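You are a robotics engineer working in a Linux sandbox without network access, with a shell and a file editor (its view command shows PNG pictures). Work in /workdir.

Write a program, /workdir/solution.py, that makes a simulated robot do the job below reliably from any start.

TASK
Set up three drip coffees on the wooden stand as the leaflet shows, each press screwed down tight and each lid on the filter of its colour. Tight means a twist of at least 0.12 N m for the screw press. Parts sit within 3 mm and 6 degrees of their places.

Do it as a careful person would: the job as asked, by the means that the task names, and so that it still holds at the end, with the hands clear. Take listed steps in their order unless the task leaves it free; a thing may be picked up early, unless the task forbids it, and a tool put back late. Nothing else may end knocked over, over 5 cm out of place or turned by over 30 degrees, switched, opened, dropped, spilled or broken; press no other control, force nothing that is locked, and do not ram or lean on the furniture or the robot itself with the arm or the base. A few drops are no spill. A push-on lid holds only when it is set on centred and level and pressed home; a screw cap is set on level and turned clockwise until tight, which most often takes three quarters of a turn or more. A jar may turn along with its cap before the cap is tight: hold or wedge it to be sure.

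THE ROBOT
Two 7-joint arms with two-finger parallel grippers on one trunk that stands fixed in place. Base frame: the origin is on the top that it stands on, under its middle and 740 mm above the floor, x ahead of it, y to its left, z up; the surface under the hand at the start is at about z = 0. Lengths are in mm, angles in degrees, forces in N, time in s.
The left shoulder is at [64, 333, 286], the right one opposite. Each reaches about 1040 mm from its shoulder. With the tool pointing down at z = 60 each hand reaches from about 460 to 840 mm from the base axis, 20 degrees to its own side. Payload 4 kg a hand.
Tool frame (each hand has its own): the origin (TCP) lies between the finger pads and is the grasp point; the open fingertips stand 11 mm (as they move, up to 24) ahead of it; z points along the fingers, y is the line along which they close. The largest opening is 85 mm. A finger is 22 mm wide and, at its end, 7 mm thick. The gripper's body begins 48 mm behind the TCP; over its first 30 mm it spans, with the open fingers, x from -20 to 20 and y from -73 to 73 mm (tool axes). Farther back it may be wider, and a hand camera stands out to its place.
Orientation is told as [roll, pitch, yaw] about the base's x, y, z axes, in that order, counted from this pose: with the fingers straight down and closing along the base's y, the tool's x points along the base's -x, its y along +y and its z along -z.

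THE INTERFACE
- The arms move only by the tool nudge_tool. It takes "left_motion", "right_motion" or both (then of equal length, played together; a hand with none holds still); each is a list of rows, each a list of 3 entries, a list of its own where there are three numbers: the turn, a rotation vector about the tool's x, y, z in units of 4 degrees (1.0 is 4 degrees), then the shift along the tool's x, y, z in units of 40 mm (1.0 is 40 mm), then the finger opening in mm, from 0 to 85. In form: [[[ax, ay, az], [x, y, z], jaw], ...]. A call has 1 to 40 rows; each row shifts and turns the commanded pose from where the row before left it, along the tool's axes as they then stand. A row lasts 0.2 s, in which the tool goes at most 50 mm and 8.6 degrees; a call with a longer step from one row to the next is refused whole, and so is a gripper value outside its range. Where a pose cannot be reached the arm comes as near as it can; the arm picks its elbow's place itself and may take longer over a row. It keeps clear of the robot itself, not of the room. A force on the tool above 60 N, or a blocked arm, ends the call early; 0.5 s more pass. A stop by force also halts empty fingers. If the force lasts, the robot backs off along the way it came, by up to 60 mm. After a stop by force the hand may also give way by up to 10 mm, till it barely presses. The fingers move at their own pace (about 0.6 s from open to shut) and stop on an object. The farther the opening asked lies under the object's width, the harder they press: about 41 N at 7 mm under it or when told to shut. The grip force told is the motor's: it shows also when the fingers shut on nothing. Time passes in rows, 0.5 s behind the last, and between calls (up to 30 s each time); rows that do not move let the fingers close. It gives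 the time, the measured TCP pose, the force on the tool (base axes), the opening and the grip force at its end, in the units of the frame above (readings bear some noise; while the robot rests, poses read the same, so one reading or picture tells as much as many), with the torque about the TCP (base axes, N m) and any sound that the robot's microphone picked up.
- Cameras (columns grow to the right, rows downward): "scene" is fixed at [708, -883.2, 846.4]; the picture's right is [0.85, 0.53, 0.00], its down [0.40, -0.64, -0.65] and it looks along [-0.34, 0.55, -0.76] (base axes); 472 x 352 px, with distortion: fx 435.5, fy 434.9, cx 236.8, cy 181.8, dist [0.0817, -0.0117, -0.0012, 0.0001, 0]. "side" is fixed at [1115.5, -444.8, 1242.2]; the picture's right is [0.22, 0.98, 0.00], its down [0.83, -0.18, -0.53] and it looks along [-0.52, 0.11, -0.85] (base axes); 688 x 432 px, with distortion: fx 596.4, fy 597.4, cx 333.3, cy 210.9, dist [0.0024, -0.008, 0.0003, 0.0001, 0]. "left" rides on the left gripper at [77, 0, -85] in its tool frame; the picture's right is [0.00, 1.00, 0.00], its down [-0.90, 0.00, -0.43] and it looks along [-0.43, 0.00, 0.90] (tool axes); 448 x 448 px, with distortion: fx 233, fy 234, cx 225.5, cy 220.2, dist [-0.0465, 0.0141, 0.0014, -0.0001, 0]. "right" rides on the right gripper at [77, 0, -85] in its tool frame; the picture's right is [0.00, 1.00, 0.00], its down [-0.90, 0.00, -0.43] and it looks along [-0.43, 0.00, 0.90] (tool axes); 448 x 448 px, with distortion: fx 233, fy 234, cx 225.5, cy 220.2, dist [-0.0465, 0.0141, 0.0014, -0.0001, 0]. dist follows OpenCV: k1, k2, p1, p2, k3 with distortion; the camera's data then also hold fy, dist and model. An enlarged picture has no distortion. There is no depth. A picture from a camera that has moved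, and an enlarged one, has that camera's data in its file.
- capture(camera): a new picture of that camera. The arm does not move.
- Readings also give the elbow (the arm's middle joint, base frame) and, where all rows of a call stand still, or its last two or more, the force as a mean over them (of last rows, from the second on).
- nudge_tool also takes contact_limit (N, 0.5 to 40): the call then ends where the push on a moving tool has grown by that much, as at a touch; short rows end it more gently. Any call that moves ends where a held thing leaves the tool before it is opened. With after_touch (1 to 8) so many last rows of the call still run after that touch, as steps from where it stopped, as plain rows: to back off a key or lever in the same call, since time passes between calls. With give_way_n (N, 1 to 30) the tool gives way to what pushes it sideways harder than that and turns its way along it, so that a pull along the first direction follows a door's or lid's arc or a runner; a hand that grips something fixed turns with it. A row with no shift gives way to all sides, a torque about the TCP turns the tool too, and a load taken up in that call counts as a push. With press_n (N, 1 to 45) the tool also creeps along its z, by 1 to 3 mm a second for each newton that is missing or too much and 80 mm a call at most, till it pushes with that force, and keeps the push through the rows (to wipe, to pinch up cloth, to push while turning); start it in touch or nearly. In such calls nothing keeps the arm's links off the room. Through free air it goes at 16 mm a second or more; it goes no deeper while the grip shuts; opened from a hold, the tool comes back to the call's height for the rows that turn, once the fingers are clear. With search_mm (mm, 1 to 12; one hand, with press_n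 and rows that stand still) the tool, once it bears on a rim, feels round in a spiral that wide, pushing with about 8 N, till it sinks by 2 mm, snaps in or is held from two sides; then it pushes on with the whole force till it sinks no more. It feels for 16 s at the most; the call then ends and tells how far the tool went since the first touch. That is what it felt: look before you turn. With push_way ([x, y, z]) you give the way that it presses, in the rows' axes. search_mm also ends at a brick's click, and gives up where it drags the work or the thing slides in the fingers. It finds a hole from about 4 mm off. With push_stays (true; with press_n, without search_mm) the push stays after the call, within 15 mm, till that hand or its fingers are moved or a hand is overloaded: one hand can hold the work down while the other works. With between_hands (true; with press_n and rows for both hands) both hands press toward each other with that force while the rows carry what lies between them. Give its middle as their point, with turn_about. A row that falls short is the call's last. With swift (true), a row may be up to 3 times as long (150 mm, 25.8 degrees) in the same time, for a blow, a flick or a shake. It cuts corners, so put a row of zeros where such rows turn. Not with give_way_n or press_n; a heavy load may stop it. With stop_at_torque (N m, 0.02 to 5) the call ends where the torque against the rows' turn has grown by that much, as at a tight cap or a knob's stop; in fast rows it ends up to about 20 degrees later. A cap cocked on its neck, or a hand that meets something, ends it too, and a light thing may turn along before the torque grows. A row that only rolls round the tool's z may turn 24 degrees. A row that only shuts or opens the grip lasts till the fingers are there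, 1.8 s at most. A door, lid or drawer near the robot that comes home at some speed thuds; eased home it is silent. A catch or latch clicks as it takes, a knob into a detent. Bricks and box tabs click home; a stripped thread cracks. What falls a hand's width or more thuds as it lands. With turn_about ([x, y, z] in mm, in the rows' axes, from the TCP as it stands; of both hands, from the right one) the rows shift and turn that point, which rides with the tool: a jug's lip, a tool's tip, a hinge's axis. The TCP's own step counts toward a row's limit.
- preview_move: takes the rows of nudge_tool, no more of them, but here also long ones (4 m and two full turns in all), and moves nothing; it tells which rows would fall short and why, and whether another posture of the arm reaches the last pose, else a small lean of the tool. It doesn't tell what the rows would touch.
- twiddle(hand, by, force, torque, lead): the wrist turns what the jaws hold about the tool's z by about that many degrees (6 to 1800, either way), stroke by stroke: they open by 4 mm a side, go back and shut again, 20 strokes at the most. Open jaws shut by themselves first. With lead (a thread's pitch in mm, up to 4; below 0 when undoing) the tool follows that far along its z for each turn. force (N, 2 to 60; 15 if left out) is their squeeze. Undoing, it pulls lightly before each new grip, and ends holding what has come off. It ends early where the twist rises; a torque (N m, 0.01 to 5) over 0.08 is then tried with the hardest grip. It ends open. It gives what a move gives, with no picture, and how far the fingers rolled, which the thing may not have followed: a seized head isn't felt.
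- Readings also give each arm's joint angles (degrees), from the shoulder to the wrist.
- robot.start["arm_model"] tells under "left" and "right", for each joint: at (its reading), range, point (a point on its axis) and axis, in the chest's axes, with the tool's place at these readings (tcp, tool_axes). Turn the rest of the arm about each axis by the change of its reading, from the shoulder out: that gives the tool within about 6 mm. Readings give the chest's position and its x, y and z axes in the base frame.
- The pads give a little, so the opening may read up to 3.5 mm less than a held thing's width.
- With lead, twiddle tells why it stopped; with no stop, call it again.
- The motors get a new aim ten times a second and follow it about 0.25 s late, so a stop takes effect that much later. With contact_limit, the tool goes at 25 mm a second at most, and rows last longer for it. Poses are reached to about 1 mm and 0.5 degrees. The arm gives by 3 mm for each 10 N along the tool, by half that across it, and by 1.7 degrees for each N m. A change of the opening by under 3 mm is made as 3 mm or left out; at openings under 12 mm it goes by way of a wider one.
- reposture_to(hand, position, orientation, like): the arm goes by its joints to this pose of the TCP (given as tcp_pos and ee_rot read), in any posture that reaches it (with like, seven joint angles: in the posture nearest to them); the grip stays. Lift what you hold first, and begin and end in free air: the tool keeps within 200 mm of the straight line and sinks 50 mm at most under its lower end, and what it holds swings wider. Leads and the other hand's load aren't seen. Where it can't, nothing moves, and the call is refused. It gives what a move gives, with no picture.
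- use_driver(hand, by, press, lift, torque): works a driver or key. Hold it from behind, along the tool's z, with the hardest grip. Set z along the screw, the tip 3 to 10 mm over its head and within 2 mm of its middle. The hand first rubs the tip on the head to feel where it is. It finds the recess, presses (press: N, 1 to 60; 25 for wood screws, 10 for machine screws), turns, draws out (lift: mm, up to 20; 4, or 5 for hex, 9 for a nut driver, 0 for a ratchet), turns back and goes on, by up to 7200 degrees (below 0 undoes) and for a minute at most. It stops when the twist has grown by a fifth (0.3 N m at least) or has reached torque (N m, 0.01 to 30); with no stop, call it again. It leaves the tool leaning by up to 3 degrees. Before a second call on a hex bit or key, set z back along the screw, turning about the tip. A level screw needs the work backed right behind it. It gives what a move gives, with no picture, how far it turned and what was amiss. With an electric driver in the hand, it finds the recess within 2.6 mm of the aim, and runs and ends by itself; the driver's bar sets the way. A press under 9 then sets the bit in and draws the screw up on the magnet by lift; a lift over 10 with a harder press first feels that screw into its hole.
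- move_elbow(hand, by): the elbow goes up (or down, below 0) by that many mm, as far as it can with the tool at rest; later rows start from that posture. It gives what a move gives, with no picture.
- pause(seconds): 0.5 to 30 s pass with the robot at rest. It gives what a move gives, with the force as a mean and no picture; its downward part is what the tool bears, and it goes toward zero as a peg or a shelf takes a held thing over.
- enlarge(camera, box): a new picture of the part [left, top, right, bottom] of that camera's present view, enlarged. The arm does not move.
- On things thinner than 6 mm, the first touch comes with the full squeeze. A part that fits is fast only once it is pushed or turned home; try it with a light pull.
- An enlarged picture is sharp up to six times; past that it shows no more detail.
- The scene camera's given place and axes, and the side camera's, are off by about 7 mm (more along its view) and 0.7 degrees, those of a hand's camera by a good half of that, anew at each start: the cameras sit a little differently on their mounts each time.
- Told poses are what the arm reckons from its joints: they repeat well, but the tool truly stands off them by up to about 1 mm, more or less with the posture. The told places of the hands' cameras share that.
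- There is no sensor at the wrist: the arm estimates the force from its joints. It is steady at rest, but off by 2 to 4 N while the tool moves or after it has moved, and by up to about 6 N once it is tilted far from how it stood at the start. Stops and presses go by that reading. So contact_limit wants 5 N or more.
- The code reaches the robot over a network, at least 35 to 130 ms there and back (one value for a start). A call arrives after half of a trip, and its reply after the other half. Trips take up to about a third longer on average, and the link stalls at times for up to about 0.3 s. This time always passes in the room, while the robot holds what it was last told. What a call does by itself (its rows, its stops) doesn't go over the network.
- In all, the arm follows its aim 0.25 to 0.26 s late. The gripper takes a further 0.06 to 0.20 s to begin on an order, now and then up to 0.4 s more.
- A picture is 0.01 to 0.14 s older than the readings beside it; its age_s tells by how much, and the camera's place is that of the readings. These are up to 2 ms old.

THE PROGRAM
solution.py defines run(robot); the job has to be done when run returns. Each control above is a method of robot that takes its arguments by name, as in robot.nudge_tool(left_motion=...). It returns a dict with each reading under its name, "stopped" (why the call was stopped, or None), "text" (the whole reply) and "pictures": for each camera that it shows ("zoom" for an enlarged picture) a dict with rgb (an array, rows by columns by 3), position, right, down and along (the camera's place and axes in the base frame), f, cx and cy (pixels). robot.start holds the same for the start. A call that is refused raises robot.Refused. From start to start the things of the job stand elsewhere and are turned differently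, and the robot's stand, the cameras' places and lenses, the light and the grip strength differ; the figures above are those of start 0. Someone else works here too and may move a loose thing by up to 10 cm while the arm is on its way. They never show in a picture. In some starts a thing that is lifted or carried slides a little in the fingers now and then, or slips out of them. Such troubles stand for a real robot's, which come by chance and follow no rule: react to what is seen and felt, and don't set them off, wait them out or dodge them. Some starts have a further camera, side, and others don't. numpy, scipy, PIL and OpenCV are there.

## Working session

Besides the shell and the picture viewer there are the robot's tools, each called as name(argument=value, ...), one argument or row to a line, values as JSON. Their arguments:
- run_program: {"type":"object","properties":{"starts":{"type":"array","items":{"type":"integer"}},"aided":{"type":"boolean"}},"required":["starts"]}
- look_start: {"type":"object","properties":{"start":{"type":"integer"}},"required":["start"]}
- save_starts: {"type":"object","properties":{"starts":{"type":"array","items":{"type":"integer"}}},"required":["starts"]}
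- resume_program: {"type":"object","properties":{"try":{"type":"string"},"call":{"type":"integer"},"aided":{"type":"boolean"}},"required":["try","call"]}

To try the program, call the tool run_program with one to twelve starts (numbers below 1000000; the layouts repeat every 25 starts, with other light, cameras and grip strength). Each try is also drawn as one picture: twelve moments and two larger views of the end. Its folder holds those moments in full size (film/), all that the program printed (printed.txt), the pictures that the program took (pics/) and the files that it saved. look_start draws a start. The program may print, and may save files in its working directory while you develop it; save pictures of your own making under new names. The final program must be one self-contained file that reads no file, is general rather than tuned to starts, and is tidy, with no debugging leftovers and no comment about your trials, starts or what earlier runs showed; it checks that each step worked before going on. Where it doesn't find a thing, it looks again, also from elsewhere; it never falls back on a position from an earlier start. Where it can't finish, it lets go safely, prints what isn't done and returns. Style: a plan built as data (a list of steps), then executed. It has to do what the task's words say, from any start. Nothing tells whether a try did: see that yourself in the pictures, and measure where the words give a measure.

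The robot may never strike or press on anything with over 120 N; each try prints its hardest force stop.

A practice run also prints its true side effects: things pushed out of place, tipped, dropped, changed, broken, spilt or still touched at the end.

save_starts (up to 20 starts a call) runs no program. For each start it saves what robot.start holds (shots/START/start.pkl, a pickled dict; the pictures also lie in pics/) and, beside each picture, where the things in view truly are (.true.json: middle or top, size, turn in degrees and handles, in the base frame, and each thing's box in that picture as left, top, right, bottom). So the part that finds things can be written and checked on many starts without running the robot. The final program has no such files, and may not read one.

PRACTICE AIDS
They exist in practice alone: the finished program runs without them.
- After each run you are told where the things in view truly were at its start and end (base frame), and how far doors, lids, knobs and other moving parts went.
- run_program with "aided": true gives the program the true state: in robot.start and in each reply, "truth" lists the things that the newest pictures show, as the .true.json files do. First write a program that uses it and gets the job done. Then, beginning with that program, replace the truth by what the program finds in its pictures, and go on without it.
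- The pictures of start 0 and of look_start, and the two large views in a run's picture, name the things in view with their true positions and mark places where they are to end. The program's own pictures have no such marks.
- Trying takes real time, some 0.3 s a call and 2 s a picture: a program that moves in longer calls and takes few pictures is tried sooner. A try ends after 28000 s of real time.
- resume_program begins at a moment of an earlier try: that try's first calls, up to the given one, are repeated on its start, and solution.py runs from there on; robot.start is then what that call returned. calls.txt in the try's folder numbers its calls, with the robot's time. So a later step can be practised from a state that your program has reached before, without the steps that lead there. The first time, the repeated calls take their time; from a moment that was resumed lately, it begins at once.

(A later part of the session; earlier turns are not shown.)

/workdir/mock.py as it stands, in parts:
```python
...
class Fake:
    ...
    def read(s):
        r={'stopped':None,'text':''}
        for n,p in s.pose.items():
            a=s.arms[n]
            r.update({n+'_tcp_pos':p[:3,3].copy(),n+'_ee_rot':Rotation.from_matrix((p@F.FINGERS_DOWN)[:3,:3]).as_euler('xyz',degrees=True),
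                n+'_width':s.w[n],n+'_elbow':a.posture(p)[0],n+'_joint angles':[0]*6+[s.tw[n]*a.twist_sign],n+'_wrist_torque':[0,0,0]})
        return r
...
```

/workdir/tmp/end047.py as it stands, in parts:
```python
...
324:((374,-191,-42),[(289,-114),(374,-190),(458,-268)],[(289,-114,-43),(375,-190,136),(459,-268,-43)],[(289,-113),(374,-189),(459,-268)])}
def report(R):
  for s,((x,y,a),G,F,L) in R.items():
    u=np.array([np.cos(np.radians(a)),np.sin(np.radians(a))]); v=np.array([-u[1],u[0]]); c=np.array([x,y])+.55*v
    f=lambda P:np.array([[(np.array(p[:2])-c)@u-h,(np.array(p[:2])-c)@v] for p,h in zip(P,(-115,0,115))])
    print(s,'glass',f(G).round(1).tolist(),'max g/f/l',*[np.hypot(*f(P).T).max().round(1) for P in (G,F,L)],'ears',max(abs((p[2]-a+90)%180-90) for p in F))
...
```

View /workdir/tmp/o.png

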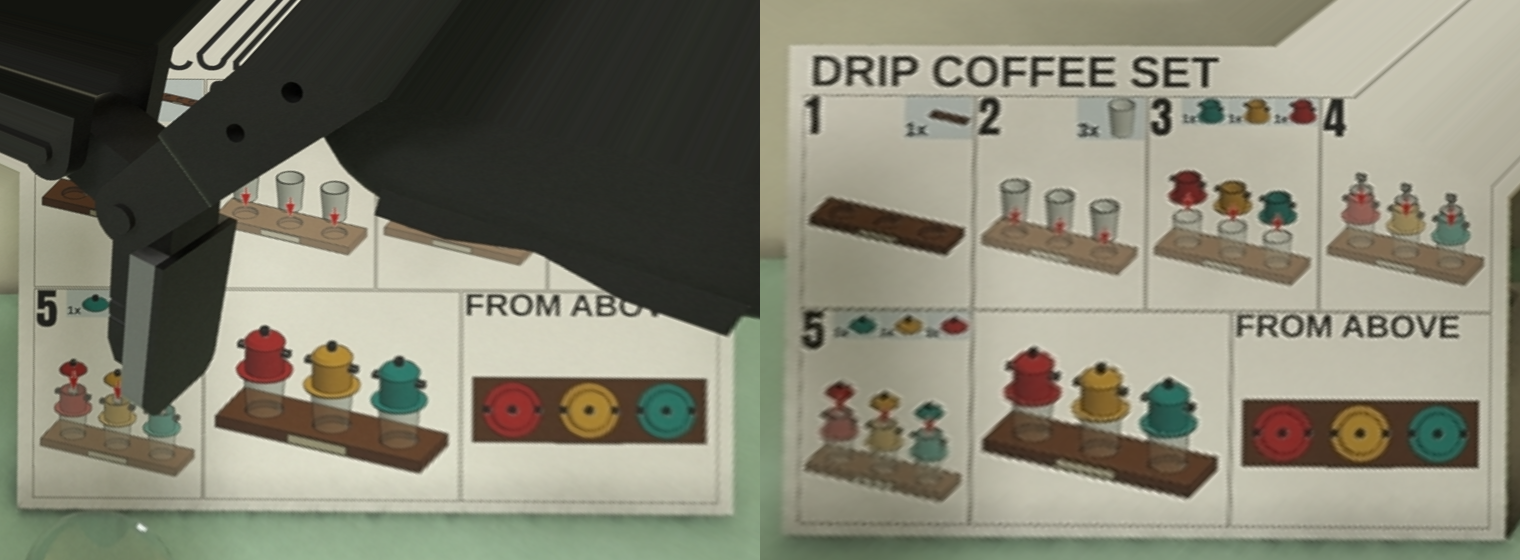

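run_program(
  starts=[300,301,302,303,304,305,306,307,308,309,310,311],
)

```text
start 300: the program ran to its end; ended at 1400 s after 866 calls; force stops 0; side effects: none; picture: runs/049_start300/film.png
truly, at the start (base frame, mm): coffee stand middle [367.0, -190.0, 11.0], turned -49.0 degrees; milk glass middle [414.0, 41.0, 43.0], turned -92.0 degrees; red drip filter middle [160.0, 6.0, 30.0], turned -85.0 degrees; red filter lid middle [699.0, -354.0, 17.0], turned 32.0 degrees; milk glass middle [451.0, -110.0, 43.0], turned -48.0 degrees; gold drip filter middle [321.0, 179.0, 30.0], turned 82.0 degrees; gold filter lid middle [515.0, -535.0, 17.0], turned 150.0 degrees; milk glass middle [567.0, -211.0, 43.0], turned 19.0 degrees; teal drip filter middle [105.0, -140.0, 30.0], turned -44.0 degrees; teal filter lid middle [320.0, -446.0, 17.0], turned -150.0 degrees; screw press middle [537.0, -440.0, 23.0], turned 42.0 degrees; screw press middle [669.0, -253.0, 23.0], turned 152.0 degrees; screw press middle [217.0, -393.0, 23.0], turned 49.0 degrees; leaflet middle [661.0, 46.0, 133.0], turned -46.0 degrees
truly, at the end (base frame, mm): coffee stand middle [367.0, -189.0, 11.0], turned -49.0 degrees; milk glass middle [443.0, -277.0, 53.0], turned -137.0 degrees; red drip filter middle [293.0, -101.0, 119.0], turned 130.0 degrees; red filter lid middle [292.0, -101.0, 160.0], turned 78.0 degrees; milk glass middle [292.0, -101.0, 53.0], turned -86.0 degrees; gold drip filter middle [367.0, -189.0, 119.0], turned 130.0 degrees; gold filter lid middle [368.0, -188.0, 160.0], turned 164.0 degrees; milk glass middle [368.0, -189.0, 53.0], turned 2.0 degrees; teal drip filter middle [444.0, -277.0, 119.0], turned -53.0 degrees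; teal filter lid middle [443.0, -276.0, 160.0], turned -104.0 degrees; screw press middle [293.0, -101.0, 133.0], turned -65.0 degrees; screw press middle [367.0, -189.0, 133.0], turned -35.0 degrees; screw press middle [444.0, -277.0, 133.0], turned 142.0 degrees
Press 1 is tight, with a twist of 0.23 N m.
Press 2 is tight, with a twist of 0.21 N m.
set press 3 in place: the left arm was stopped: stopped in row 4 (left hand): the held thing left the tool; the commanded pose is now the measured one
Press 3 is tight, with a twist of 0.22 N m.
set lid 2 in place: the gold lid is not where it was
All three coffees are set up.

start 301: the program ran to its end; ended at 1312 s after 808 calls; force stops 0; side effects: none; picture: runs/049_start301/film.png
truly, at the start (base frame, mm): coffee stand middle [339.0, -184.0, 11.0], turned -46.0 degrees; milk glass middle [346.0, -4.0, 43.0], turned 64.0 degrees; red drip filter middle [200.0, 47.0, 30.0], turned 115.0 degrees; red filter lid middle [737.0, -272.0, 17.0], turned 58.0 degrees; milk glass middle [430.0, -109.0, 43.0], turned -96.0 degrees; gold drip filter middle [173.0, 199.0, 30.0], turned -45.0 degrees; gold filter lid middle [704.0, -452.0, 17.0], turned 154.0 degrees; milk glass middle [413.0, 73.0, 43.0], turned 139.0 degrees; teal drip filter middle [130.0, -178.0, 30.0], turned -118.0 degrees; teal filter lid middle [469.0, -472.0, 17.0], turned -106.0 degrees; screw press middle [527.0, -187.0, 23.0], turned -49.0 degrees; screw press middle [393.0, -381.0, 23.0], turned 142.0 degrees; screw press middle [541.0, -77.0, 23.0], turned 62.0 degrees; leaflet middle [589.0, 130.0, 133.0], turned -47.0 degrees
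truly, at the end (base frame, mm): coffee stand middle [339.0, -184.0, 11.0], turned -47.0 degrees; milk glass middle [418.0, -268.0, 53.0], turned 15.0 degrees; red drip filter middle [260.0, -101.0, 119.0], turned 132.0 degrees; red filter lid middle [260.0, -101.0, 160.0], turned 103.0 degrees; milk glass middle [260.0, -101.0, 53.0], turned -129.0 degrees; gold drip filter middle [340.0, -185.0, 119.0], turned -47.0 degrees; gold filter lid middle [340.0, -186.0, 160.0], turned -162.0 degrees; milk glass middle [340.0, -185.0, 53.0], turned 89.0 degrees; teal drip filter middle [418.0, -268.0, 119.0], turned -47.0 degrees; teal filter lid middle [418.0, -269.0, 160.0], turned -77.0 degrees; screw press middle [340.0, -185.0, 133.0], turned 12.0 degrees; screw press middle [418.0, -268.0, 133.0], turned 179.0 degrees; screw press middle [260.0, -101.0, 133.0], turned 102.0 degrees
Press 1 is tight, with a twist of 0.22 N m.
Press 2 is tight, with a twist of 0.17 N m.
Press 3 is tight, with a twist of 0.20 N m.
All three coffees are set up.

start 302: the program ran to its end; ended at 1340 s after 825 calls; force stops 0; side effects: none; picture: runs/049_start302/film.png
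truly, at the start (base frame, mm): coffee stand middle [360.0, -206.0, 11.0], turned -45.0 degrees; milk glass middle [439.0, -130.0, 43.0], turned -134.0 degrees; red drip filter middle [150.0, 98.0, 30.0], turned 29.0 degrees; red filter lid middle [800.0, -186.0, 17.0], turned 61.0 degrees; milk glass middle [483.0, -29.0, 43.0], turned 123.0 degrees; gold drip filter middle [359.0, 56.0, 30.0], turned -19.0 degrees; gold filter lid middle [578.0, -478.0, 17.0], turned -93.0 degrees; milk glass middle [300.0, -389.0, 43.0], turned -118.0 degrees; teal drip filter middle [151.0, -203.0, 30.0], turned 128.0 degrees; teal filter lid middle [552.0, -350.0, 17.0], turned 128.0 degrees; screw press middle [409.0, -414.0, 23.0], turned 31.0 degrees; screw press middle [647.0, -305.0, 23.0], turned -13.0 degrees; screw press middle [742.0, -426.0, 23.0], turned 116.0 degrees; leaflet middle [615.0, 86.0, 133.0], turned -45.0 degrees
truly, at the end (base frame, mm): coffee stand middle [361.0, -205.0, 11.0], turned -45.0 degrees; milk glass middle [361.0, -205.0, 53.0], turned -175.0 degrees; red drip filter middle [280.0, -123.0, 119.0], turned -46.0 degrees; red filter lid middle [280.0, -123.0, 160.0], turned 151.0 degrees; milk glass middle [280.0, -123.0, 53.0], turned 95.0 degrees; gold drip filter middle [361.0, -205.0, 119.0], turned -45.0 degrees; gold filter lid middle [361.0, -205.0, 160.0], turned -49.0 degrees; milk glass middle [441.0, -287.0, 53.0], turned -126.0 degrees; teal drip filter middle [441.0, -287.0, 119.0], turned 135.0 degrees; teal filter lid middle [442.0, -287.0, 160.0], turned 128.0 degrees; screw press middle [361.0, -205.0, 133.0], turned 0.0 degrees; screw press middle [280.0, -123.0, 133.0], turned -15.0 degrees; screw press middle [441.0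, -287.0, 133.0], turned -166.0 degrees
Press 1 is tight, with a twist of 0.28 N m.
Press 2 is tight, with a twist of 0.20 N m.
Press 3 is tight, with a twist of 0.18 N m.
All three coffees are set up.

start 303: the program ran to its end; ended at 1296 s after 792 calls; force stops 0; side effects: none; picture: runs/049_start303/film.png
truly, at the start (base frame, mm): coffee stand middle [289.0, -135.0, 11.0], turned -45.0 degrees; milk glass middle [424.0, 83.0, 43.0], turned 44.0 degrees; red drip filter middle [113.0, 47.0, 30.0], turned -34.0 degrees; red filter lid middle [640.0, -192.0, 17.0], turned -139.0 degrees; milk glass middle [330.0, 149.0, 43.0], turned -146.0 degrees; gold drip filter middle [200.0, 239.0, 30.0], turned -64.0 degrees; gold filter lid middle [438.0, -104.0, 17.0], turned -40.0 degrees; milk glass middle [515.0, -12.0, 43.0], turned 59.0 degrees; teal drip filter middle [359.0, -26.0, 30.0], turned -138.0 degrees; teal filter lid middle [220.0, -274.0, 17.0], turned -124.0 degrees; screw press middle [453.0, -466.0, 23.0], turned 81.0 degrees; screw press middle [449.0, -323.0, 23.0], turned 75.0 degrees; screw press middle [558.0, -87.0, 23.0], turned -41.0 degrees; leaflet middle [555.0, 172.0, 133.0], turned -46.0 degrees
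truly, at the end (base frame, mm): coffee stand middle [289.0, -134.0, 11.0], turned -45.0 degrees; milk glass middle [289.0, -134.0, 53.0], turned -1.0 degrees; red drip filter middle [208.0, -51.0, 119.0], turned 134.0 degrees; red filter lid middle [208.0, -52.0, 160.0], turned -93.0 degrees; milk glass middle [370.0, -215.0, 53.0], turned 152.0 degrees; gold drip filter middle [289.0, -135.0, 119.0], turned -46.0 degrees; gold filter lid middle [289.0, -134.0, 160.0], turned -40.0 degrees; milk glass middle [208.0, -52.0, 53.0], turned 0.0 degrees; teal drip filter middle [370.0, -215.0, 119.0], turned -46.0 degrees; teal filter lid middle [370.0, -214.0, 160.0], turned -108.0 degrees; screw press middle [289.0, -135.0, 133.0], turned -30.0 degrees; screw press middle [370.0, -215.0, 133.0], turned 120.0 degrees; screw press middle [208.0, -51.0, 133.0], turned 163.0 degrees
calibrate the right camera: the red filter is not where it was
Press 1 is tight, with a twist of 0.17 N m.
Press 2 is tight, with a twist of 0.25 N m.
Press 3 is tight, with a twist of 0.21 N m.
All three coffees are set up.

start 304: the program ran to its end; ended at 1450 s after 897 calls; force stops 0; side effects: none; picture: runs/049_start304/film.png
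truly, at the start (base frame, mm): coffee stand middle [289.0, -206.0, 11.0], turned -45.0 degrees; milk glass middle [45.0, -159.0, 43.0], turned 86.0 degrees; red drip filter middle [126.0, -5.0, 30.0], turned 46.0 degrees; red filter lid middle [593.0, -199.0, 17.0], turned -91.0 degrees; milk glass middle [494.0, -342.0, 43.0], turned -12.0 degrees; gold drip filter middle [395.0, -80.0, 30.0], turned -66.0 degrees; gold filter lid middle [491.0, -481.0, 17.0], turned -126.0 degrees; milk glass middle [243.0, -347.0, 43.0], turned 41.0 degrees; teal drip filter middle [300.0, 93.0, 30.0], turned -61.0 degrees; teal filter lid middle [562.0, -407.0, 17.0], turned -45.0 degrees; screw press middle [467.0, -621.0, 23.0], turned -127.0 degrees; screw press middle [290.0, -461.0, 23.0], turned -50.0 degrees; screw press middle [669.0, -421.0, 23.0], turned 171.0 degrees; leaflet middle [636.0, 0.0, 133.0], turned -45.0 degrees
truly, at the end (base frame, mm): coffee stand middle [290.0, -206.0, 11.0], turned -45.0 degrees; milk glass middle [210.0, -124.0, 53.0], turned 142.0 degrees; red drip filter middle [209.0, -124.0, 119.0], turned 134.0 degrees; red filter lid middle [209.0, -124.0, 160.0], turned -46.0 degrees; milk glass middle [290.0, -206.0, 53.0], turned 2.0 degrees; gold drip filter middle [290.0, -207.0, 119.0], turned -46.0 degrees; gold filter lid middle [291.0, -207.0, 160.0], turned -81.0 degrees; milk glass middle [370.0, -288.0, 53.0], turned 43.0 degrees; teal drip filter middle [370.0, -288.0, 119.0], turned -46.0 degrees; teal filter lid middle [370.0, -289.0, 160.0], turned -15.0 degrees; screw press middle [290.0, -207.0, 133.0], turned 17.0 degrees; screw press middle [370.0, -288.0, 133.0], turned 76.0 degrees; screw press middle [209.0, -124.0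, 133.0], turned -61.0 degrees
Press 1 is tight, with a twist of 0.22 N m.
set press 2 in place: the right arm was stopped: stopped in row 4 (right hand): the held thing left the tool; the commanded pose is now the measured one
set press 2 in place: the right arm was stopped: stopped in row 14 (right hand): the held thing left the tool; the commanded pose is now the measured one
Press 2 is tight, with a twist of 0.23 N m.
set press 3 in place: the right arm was stopped: stopped in row 11 (right hand): the held thing left the tool; the commanded pose is now the measured one
Press 3 is tight, with a twist of 0.27 N m.
All three coffees are set up.

start 305: the program ran to its end; ended at 1385 s after 826 calls; force stops 0; side effects: none; picture: runs/049_start305/film.png
truly, at the start (base frame, mm): coffee stand middle [428.0, -214.0, 11.0], turned 53.0 degrees; milk glass middle [262.0, 21.0, 43.0], turned 165.0 degrees; red drip filter middle [125.0, -7.0, 30.0], turned -79.0 degrees; red filter lid middle [639.0, -222.0, 17.0], turned 111.0 degrees; milk glass middle [376.0, 16.0, 43.0], turned 27.0 degrees; gold drip filter middle [80.0, 181.0, 30.0], turned -125.0 degrees; gold filter lid middle [722.0, -92.0, 17.0], turned 48.0 degrees; milk glass middle [627.0, 145.0, 43.0], turned 87.0 degrees; teal drip filter middle [169.0, -181.0, 30.0], turned 25.0 degrees; teal filter lid middle [621.0, 20.0, 17.0], turned -63.0 degrees; screw press middle [781.0, 21.0, 23.0], turned -12.0 degrees; screw press middle [487.0, 82.0, 23.0], turned 135.0 degrees; screw press middle [749.0, 197.0, 23.0], turned 22.0 degrees; leaflet middle [396.0, 313.0, 133.0], turned 0.0 degrees
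truly, at the end (base frame, mm): coffee stand middle [428.0, -214.0, 11.0], turned 53.0 degrees; milk glass middle [428.0, -214.0, 53.0], turned 91.0 degrees; red drip filter middle [358.0, -306.0, 119.0], turned 52.0 degrees; red filter lid middle [359.0, -306.0, 160.0], turned 96.0 degrees; milk glass middle [358.0, -306.0, 53.0], turned -52.0 degrees; gold drip filter middle [427.0, -214.0, 119.0], turned 52.0 degrees; gold filter lid middle [427.0, -214.0, 160.0], turned 48.0 degrees; milk glass middle [496.0, -122.0, 53.0], turned 21.0 degrees; teal drip filter middle [496.0, -122.0, 119.0], turned -127.0 degrees; teal filter lid middle [495.0, -123.0, 160.0], turned -64.0 degrees; screw press middle [496.0, -122.0, 133.0], turned -96.0 degrees; screw press middle [358.0, -306.0, 133.0], turned 23.0 degrees; screw press middle [427.0, -214.0, 133.0], turned 127.0 degrees
Press 1 is tight, with a twist of 0.26 N m.
Press 2 is tight, with a twist of 0.23 N m.
Press 3 is tight, with a twist of 0.24 N m.
All three coffees are set up.

start 306: the program ran to its end; ended at 1347 s after 811 calls; force stops 0; side effects: none; picture: runs/049_start306/film.png
truly, at the start (base frame, mm): coffee stand middle [372.0, -203.0, 11.0], turned -47.0 degrees; milk glass middle [210.0, -217.0, 43.0], turned -174.0 degrees; red drip filter middle [130.0, -82.0, 30.0], turned 126.0 degrees; red filter lid middle [582.0, -217.0, 17.0], turned 43.0 degrees; milk glass middle [735.0, -299.0, 43.0], turned -95.0 degrees; gold drip filter middle [226.0, 105.0, 30.0], turned 23.0 degrees; gold filter lid middle [507.0, -464.0, 17.0], turned -163.0 degrees; milk glass middle [493.0, -14.0, 43.0], turned 45.0 degrees; teal drip filter middle [302.0, -308.0, 30.0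], turned 49.0 degrees; teal filter lid middle [642.0, -519.0, 17.0], turned -98.0 degrees; screw press middle [379.0, -420.0, 23.0], turned 63.0 degrees; screw press middle [572.0, -376.0, 23.0], turned 137.0 degrees; screw press middle [431.0, -91.0, 23.0], turned -156.0 degrees; leaflet middle [631.0, 71.0, 133.0], turned -46.0 degrees
truly, at the end (base frame, mm): coffee stand middle [372.0, -202.0, 11.0], turned -48.0 degrees; milk glass middle [371.0, -202.0, 53.0], turned -178.0 degrees; red drip filter middle [294.0, -118.0, 119.0], turned 132.0 degrees; red filter lid middle [295.0, -118.0, 160.0], turned 72.0 degrees; milk glass middle [450.0, -287.0, 53.0], turned -111.0 degrees; gold drip filter middle [371.0, -203.0, 119.0], turned -48.0 degrees; gold filter lid middle [371.0, -203.0, 160.0], turned -133.0 degrees; milk glass middle [294.0, -118.0, 53.0], turned 13.0 degrees; teal drip filter middle [450.0, -287.0, 119.0], turned 131.0 degrees; teal filter lid middle [450.0, -286.0, 160.0], turned -84.0 degrees; screw press middle [450.0, -287.0, 133.0], turned -78.0 degrees; screw press middle [294.0, -118.0, 133.0], turned -153.0 degrees; screw press middle [371.0, -203.0, 133.0], turned 178.0 degrees
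Press 1 is tight, with a twist of 0.19 N m.
Press 2 is tight, with a twist of 0.20 N m.
Press 3 is tight, with a twist of 0.21 N m.
set lid 1 in place: the red lid is not where it was
All three coffees are set up.

start 307: the program ran to its end; ended at 1429 s after 877 calls; force stops 0; side effects: none; picture: runs/049_start307/film.png
truly, at the start (base frame, mm): coffee stand middle [358.0, -192.0, 11.0], turned -48.0 degrees; milk glass middle [328.0, 28.0, 43.0], turned 6.0 degrees; red drip filter middle [110.0, 119.0, 30.0], turned 119.0 degrees; red filter lid middle [587.0, -246.0, 17.0], turned -148.0 degrees; milk glass middle [398.0, -57.0, 43.0], turned 165.0 degrees; gold drip filter middle [275.0, 217.0, 30.0], turned 47.0 degrees; gold filter lid middle [212.0, -407.0, 17.0], turned 180.0 degrees; milk glass middle [499.0, -160.0, 43.0], turned -23.0 degrees; teal drip filter middle [142.0, -180.0, 30.0], turned 27.0 degrees; teal filter lid middle [746.0, -285.0, 17.0], turned 50.0 degrees; screw press middle [651.0, -470.0, 23.0], turned -3.0 degrees; screw press middle [553.0, -437.0, 23.0], turned 112.0 degrees; screw press middle [680.0, -345.0, 23.0], turned 121.0 degrees; leaflet middle [621.0, 85.0, 133.0], turned -42.0 degrees
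truly, at the end (base frame, mm): coffee stand middle [358.0, -192.0, 11.0], turned -48.0 degrees; milk glass middle [437.0, -277.0, 53.0], turned -59.0 degrees; red drip filter middle [281.0, -106.0, 119.0], turned -49.0 degrees; red filter lid middle [282.0, -105.0, 160.0], turned -118.0 degrees; milk glass middle [359.0, -192.0, 53.0], turned 122.0 degrees; gold drip filter middle [358.0, -193.0, 119.0], turned -48.0 degrees; gold filter lid middle [358.0, -192.0, 160.0], turned -151.0 degrees; milk glass middle [281.0, -106.0, 53.0], turned -15.0 degrees; teal drip filter middle [437.0, -277.0, 119.0], turned 132.0 degrees; teal filter lid middle [437.0, -277.0, 160.0], turned 65.0 degrees; screw press middle [281.0, -106.0, 133.0], turned 25.0 degrees; screw press middle [358.0, -193.0, 133.0], turned -180.0 degrees; screw press middle [437.0, -277.0, 133.0], turned -154.0 degrees
set glass 1 in place: the left arm was stopped: stopped in row 4 (left hand): the held thing left the tool; the commanded pose is now the measured one
set press 1 in place: the right arm was stopped: stopped in row 4 (right hand): the held thing left the tool; the commanded pose is now the measured one
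Press 1 is tight, with a twist of 0.21 N m.
Press 2 is tight, with a twist of 0.22 N m.
Press 3 is tight, with a twist of 0.27 N m.
All three coffees are set up.

start 308: the program ran to its end; ended at 1348 s after 812 calls; force stops 0; side effects: none; picture: runs/049_start308/film.png
truly, at the start (base frame, mm): coffee stand middle [302.0, -123.0, 11.0], turned -45.0 degrees; milk glass middle [285.0, 71.0, 43.0], turned -42.0 degrees; red drip filter middle [161.0, 196.0, 30.0], turned 33.0 degrees; red filter lid middle [485.0, -486.0, 17.0], turned -130.0 degrees; milk glass middle [130.0, -193.0, 43.0], turned -37.0 degrees; gold drip filter middle [395.0, 19.0, 30.0], turned -108.0 degrees; gold filter lid middle [509.0, -277.0, 17.0], turned -130.0 degrees; milk glass middle [241.0, -433.0, 43.0], turned -126.0 degrees; teal drip filter middle [106.0, 86.0, 30.0], turned -132.0 degrees; teal filter lid middle [613.0, -227.0, 17.0], turned -165.0 degrees; screw press middle [271.0, -340.0, 23.0], turned -49.0 degrees; screw press middle [386.0, -360.0, 23.0], turned -74.0 degrees; screw press middle [765.0, -266.0, 23.0], turned -139.0 degrees; leaflet middle [577.0, 141.0, 133.0], turned -43.0 degrees
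truly, at the end (base frame, mm): coffee stand middle [303.0, -122.0, 11.0], turned -45.0 degrees; milk glass middle [222.0, -39.0, 53.0], turned -44.0 degrees; red drip filter middle [222.0, -39.0, 119.0], turned -46.0 degrees; red filter lid middle [222.0, -38.0, 160.0], turned -54.0 degrees; milk glass middle [303.0, -121.0, 53.0], turned -127.0 degrees; gold drip filter middle [303.0, -121.0, 119.0], turned -45.0 degrees; gold filter lid middle [303.0, -121.0, 160.0], turned -85.0 degrees; milk glass middle [384.0, -203.0, 53.0], turned -106.0 degrees; teal drip filter middle [385.0, -203.0, 119.0], turned -46.0 degrees; teal filter lid middle [385.0, -203.0, 160.0], turned -164.0 degrees; screw press middle [303.0, -121.0, 133.0], turned 49.0 degrees; screw press middle [222.0, -39.0, 133.0], turned -14.0 degrees; screw press middle [385.0, -203.0, 133.0], turned 58.0 degrees
Press 1 is tight, with a twist of 0.32 N m.
Press 2 is tight, with a twist of 0.25 N m.
Press 3 is tight, with a twist of 0.19 N m.
All three coffees are set up.

start 309: the program ran to its end; ended at 1344 s after 847 calls; force stops 0; side effects: none; picture: runs/049_start309/film.png
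truly, at the start (base frame, mm): coffee stand middle [297.0, -211.0, 11.0], turned -44.0 degrees; milk glass middle [506.0, -121.0, 43.0], turned -121.0 degrees; red drip filter middle [149.0, 47.0, 30.0], turned -47.0 degrees; red filter lid middle [579.0, -524.0, 17.0], turned 10.0 degrees; milk glass middle [415.0, -46.0, 43.0], turned -47.0 degrees; gold drip filter middle [330.0, 44.0, 30.0], turned 36.0 degrees; gold filter lid middle [319.0, -543.0, 17.0], turned -37.0 degrees; milk glass middle [546.0, -352.0, 43.0], turned 91.0 degrees; teal drip filter middle [19.0, -152.0, 30.0], turned -60.0 degrees; teal filter lid middle [289.0, -414.0, 17.0], turned -53.0 degrees; screw press middle [228.0, -328.0, 23.0], turned -24.0 degrees; screw press middle [648.0, -282.0, 23.0], turned 45.0 degrees; screw press middle [461.0, -210.0, 23.0], turned -4.0 degrees; leaflet middle [573.0, 65.0, 133.0], turned -45.0 degrees
truly, at the end (base frame, mm): coffee stand middle [298.0, -211.0, 11.0], turned -44.0 degrees; milk glass middle [298.0, -211.0, 53.0], turned -155.0 degrees; red drip filter middle [215.0, -131.0, 119.0], turned -45.0 degrees; red filter lid middle [215.0, -131.0, 160.0], turned 70.0 degrees; milk glass middle [215.0, -131.0, 53.0], turned -97.0 degrees; gold drip filter middle [297.0, -212.0, 119.0], turned 134.0 degrees; gold filter lid middle [297.0, -212.0, 160.0], turned 40.0 degrees; milk glass middle [380.0, -291.0, 53.0], turned 66.0 degrees; teal drip filter middle [380.0, -291.0, 119.0], turned -45.0 degrees; teal filter lid middle [380.0, -291.0, 160.0], turned -38.0 degrees; screw press middle [380.0, -291.0, 133.0], turned -14.0 degrees; screw press middle [215.0, -131.0, 133.0], turned 104.0 degrees; screw press middle [297.0,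 -212.0, 133.0], turned 73.0 degrees
set filter 2 in place: the right arm was stopped: stopped in row 5 (right hand): the held thing left the tool; the commanded pose is now the measured one
Press 1 is tight, with a twist of 0.24 N m.
Press 2 is tight, with a twist of 0.21 N m.
Press 3 is tight, with a twist of 0.28 N m.
All three coffees are set up.

start 310: the program ran to its end; ended at 1362 s after 832 calls; force stops 0; side effects: none; picture: runs/049_start310/film.png
truly, at the start (base frame, mm): coffee stand middle [362.0, -179.0, 11.0], turned -44.0 degrees; milk glass middle [408.0, -37.0, 43.0], turned -142.0 degrees; red drip filter middle [192.0, 16.0, 30.0], turned 94.0 degrees; red filter lid middle [692.0, -475.0, 17.0], turned -48.0 degrees; milk glass middle [350.0, -368.0, 43.0], turned 44.0 degrees; gold drip filter middle [309.0, 183.0, 30.0], turned -40.0 degrees; gold filter lid middle [489.0, -407.0, 17.0], turned -100.0 degrees; milk glass middle [520.0, -129.0, 43.0], turned -38.0 degrees; teal drip filter middle [90.0, -108.0, 30.0], turned 148.0 degrees; teal filter lid middle [552.0, -538.0, 17.0], turned -22.0 degrees; screw press middle [592.0, -199.0, 23.0], turned -13.0 degrees; screw press middle [751.0, -250.0, 23.0], turned 44.0 degrees; screw press middle [645.0, -301.0, 23.0], turned 49.0 degrees; leaflet middle [661.0, 60.0, 133.0], turned -45.0 degrees
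truly, at the end (base frame, mm): coffee stand middle [363.0, -179.0, 11.0], turned -45.0 degrees; milk glass middle [281.0, -99.0, 53.0], turned -175.0 degrees; red drip filter middle [281.0, -99.0, 119.0], turned 135.0 degrees; red filter lid middle [282.0, -99.0, 160.0], turned 12.0 degrees; milk glass middle [446.0, -261.0, 53.0], turned 41.0 degrees; gold drip filter middle [363.0, -181.0, 119.0], turned 134.0 degrees; gold filter lid middle [363.0, -181.0, 160.0], turned -55.0 degrees; milk glass middle [363.0, -180.0, 53.0], turned -81.0 degrees; teal drip filter middle [446.0, -261.0, 119.0], turned 136.0 degrees; teal filter lid middle [446.0, -261.0, 160.0], turned 23.0 degrees; screw press middle [281.0, -99.0, 133.0], turned 105.0 degrees; screw press middle [446.0, -261.0, 133.0], turned 47.0 degrees; screw press middle [363.0, -181.0, 133.0], turned -45.0 degrees
Press 1 is tight, with a twist of 0.19 N m.
Press 2 is tight, with a twist of 0.27 N m.
Press 3 is tight, with a twist of 0.19 N m.
All three coffees are set up.

start 311: the program ran to its end; ended at 1353 s after 806 calls; force stops 0; side effects: none; picture: runs/049_start311/film.png
truly, at the start (base frame, mm): coffee stand middle [360.0, -206.0, 11.0], turned -45.0 degrees; milk glass middle [405.0, 17.0, 43.0], turned -113.0 degrees; red drip filter middle [208.0, 34.0, 30.0], turned 112.0 degrees; red filter lid middle [793.0, -250.0, 17.0], turned -53.0 degrees; milk glass middle [556.0, -403.0, 43.0], turned -124.0 degrees; gold drip filter middle [332.0, 207.0, 30.0], turned -177.0 degrees; gold filter lid middle [448.0, -501.0, 17.0], turned 100.0 degrees; milk glass middle [393.0, -411.0, 43.0], turned 34.0 degrees; teal drip filter middle [101.0, -187.0, 30.0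], turned 59.0 degrees; teal filter lid middle [572.0, -603.0, 17.0], turned -104.0 degrees; screw press middle [506.0, -155.0, 23.0], turned -125.0 degrees; screw press middle [680.0, -378.0, 23.0], turned -166.0 degrees; screw press middle [625.0, -204.0, 23.0], turned -156.0 degrees; leaflet middle [636.0, 87.0, 133.0], turned -44.0 degrees
truly, at the end (base frame, mm): coffee stand middle [360.0, -205.0, 11.0], turned -45.0 degrees; milk glass middle [279.0, -123.0, 53.0], turned -147.0 degrees; red drip filter middle [279.0, -122.0, 119.0], turned 134.0 degrees; red filter lid middle [280.0, -122.0, 160.0], turned -85.0 degrees; milk glass middle [361.0, -205.0, 53.0], turned -109.0 degrees; gold drip filter middle [360.0, -206.0, 119.0], turned 134.0 degrees; gold filter lid middle [360.0, -205.0, 160.0], turned 160.0 degrees; milk glass middle [441.0, -287.0, 53.0], turned 24.0 degrees; teal drip filter middle [441.0, -286.0, 119.0], turned 135.0 degrees; teal filter lid middle [441.0, -286.0, 160.0], turned -75.0 degrees; screw press middle [360.0, -206.0, 133.0], turned -60.0 degrees; screw press middle [441.0, -286.0, 133.0], turned 165.0 degrees; screw press middle [279.0, -122.0, 133.0], turned -77.0 degrees
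calibrate the right camera: the gold filter is not where it was
Press 1 is tight, with a twist of 0.20 N m.
Press 2 is tight, with a twist of 0.21 N m.
Press 3 is tight, with a twist of 0.18 N m.
All three coffees are set up.
```

```bash
cd /workdir && python3 - <<'E' | sed 's/glass \[\[.*\]\] //'
exec(open('tmp/end047.py').read().replace('\nreport(R)',''))
report({300:((367,-189,-49),[(292,-101),(368,-189),(443,-277)],[(293,-101,130),(367,-189,130),(444,-277,-53)],[(292,-101),(368,-188),(443,-276)]),
301:((339,-184,-47),[(260,-101),(340,-185),(418,-268)],[(260,-101,132),(340,-185,-47),(418,-268,-47)],[(260,-101),(340,-186),(418,-269)]),
302:((361,-205,-45),[(280,-123),(361,-205),(441,-287)],[(280,-123,-46),(361,-205,-45),(441,-287,135)],[(280,-123),(361,-205),(442,-287)]),
303:((289,-134,-45),[(208,-52),(289,-134),(370,-215)],[(208,-51,134),(289,-135,-46),(370,-215,-46)],[(208,-52),(289,-134),(370,-214)]),
304:((290,-206,-45),[(210,-124),(290,-206),(370,-288)],[(209,-124,134),(290,-207,-46),(370,-288,-46)],[(209,-124),(291,-207),(370,-289)]),
305:((428,-214,53),[(358,-306),(428,-214),(496,-122)],[(358,-306,52),(427,-214,52),(496,-122,-127)],[(359,-306),(427,-214),(495,-123)]),
306:((372,-202,-48),[(294,-118),(371,-202),(450,-287)],[(294,-118,132),(371,-203,-48),(450,-287,131)],[(295,-118),(371,-203),(450,-286)]),
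307:((358,-192,-48),[(281,-106),(359,-192),(437,-277)],[(281,-106,-49),(358,-193,-48),(437,-277,132)],[(282,-105),(358,-192),(437,-277)]),
308:((303,-122,-45),[(222,-39),(303,-121),(384,-203)],[(222,-39,-46),(303,-121,-45),(385,-203,-46)],[(222,-38),(303,-121),(385,-203)]),
309:((298,-211,-44),[(215,-131),(298,-211),(380,-291)],[(215,-131,-45),(297,-212,134),(380,-291,-45)],[(215,-131),(297,-212),(380,-291)]),
310:((363,-179,-45),[(281,-99),(363,-180),(446,-261)],[(281,-99,135),(363,-181,134),(446,-261,136)],[(282,-99),(363,-181),(446,-261)]),
311:((360,-205,-45),[(279,-123),(361,-205),(441,-287)],[(279,-122,134),(360,-206,134),(441,-286,135)],[(280,-122),(360,-205),(441,-286)])})
E
P="runs/047_start*/printed.txt runs/049_start*/printed.txt"
echo "slips: $(cat $P | grep -c 'left the tool') in $(grep -l 'left the tool' $P | wc -l) tries; not where it was: $(cat $P | grep -c 'not where it was'); not shown in fingers: $(cat $P | grep -c 'does not show')"
cat $P | grep -o 'twist of [0-9.]*' | awk '{print $3}' | sort -n | sed -n '1p;$p'; cat $P | grep -c 'is tight'
for r in runs/047_start* runs/049_start*; do cmp -s $r/solution.py solution.py || echo "differs $r"; done; cmp final.py solution.py && echo same
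```

```text
300 max g/f/l 1.6 1.9 0.9 ears 4
301 max g/f/l 1.8 1.8 2.4 ears 1
302 max g/f/l 2.0 2.0 1.3 ears 1
303 max g/f/l 0.7 1.4 1.2 ears 1
304 max g/f/l 2.0 2.0 2.7 ears 1
305 max g/f/l 0.8 0.8 2.1 ears 1
306 max g/f/l 2.3 2.3 2.0 ears 1
307 max g/f/l 1.6 1.6 1.6 ears 1
308 max g/f/l 1.3 1.3 2.3 ears 1
309 max g/f/l 1.2 2.0 2.0 ears 2
310 max g/f/l 2.0 2.4 2.4 ears 1
311 max g/f/l 1.3 1.4 1.6 ears 1
slips: 14 in 9 tries; not where it was: 7; not shown in fingers: 1
0.17
0.32
72
same
```

View /workdir/runs/049_start304/film.png

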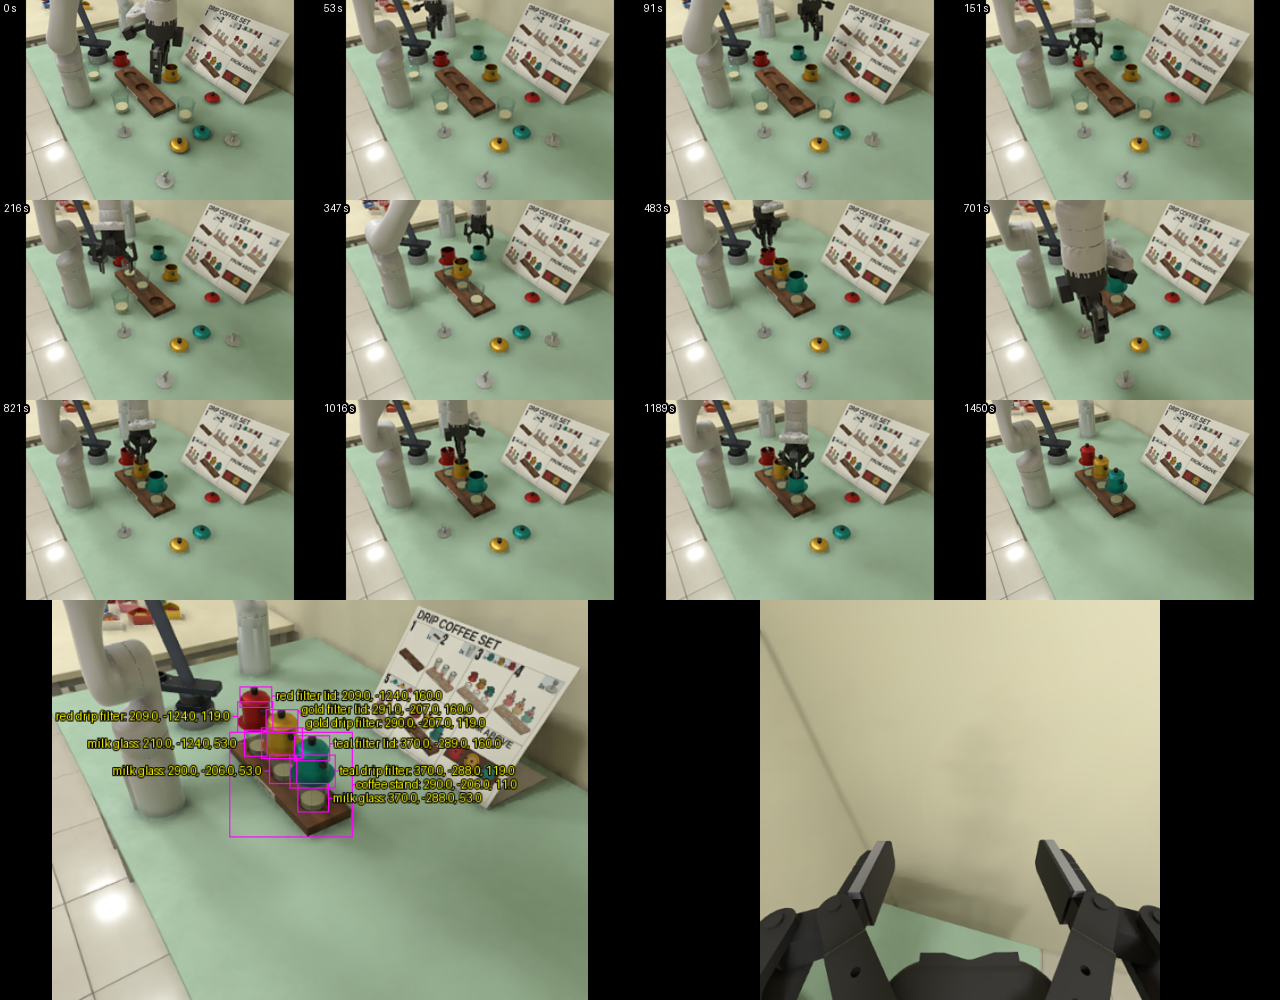

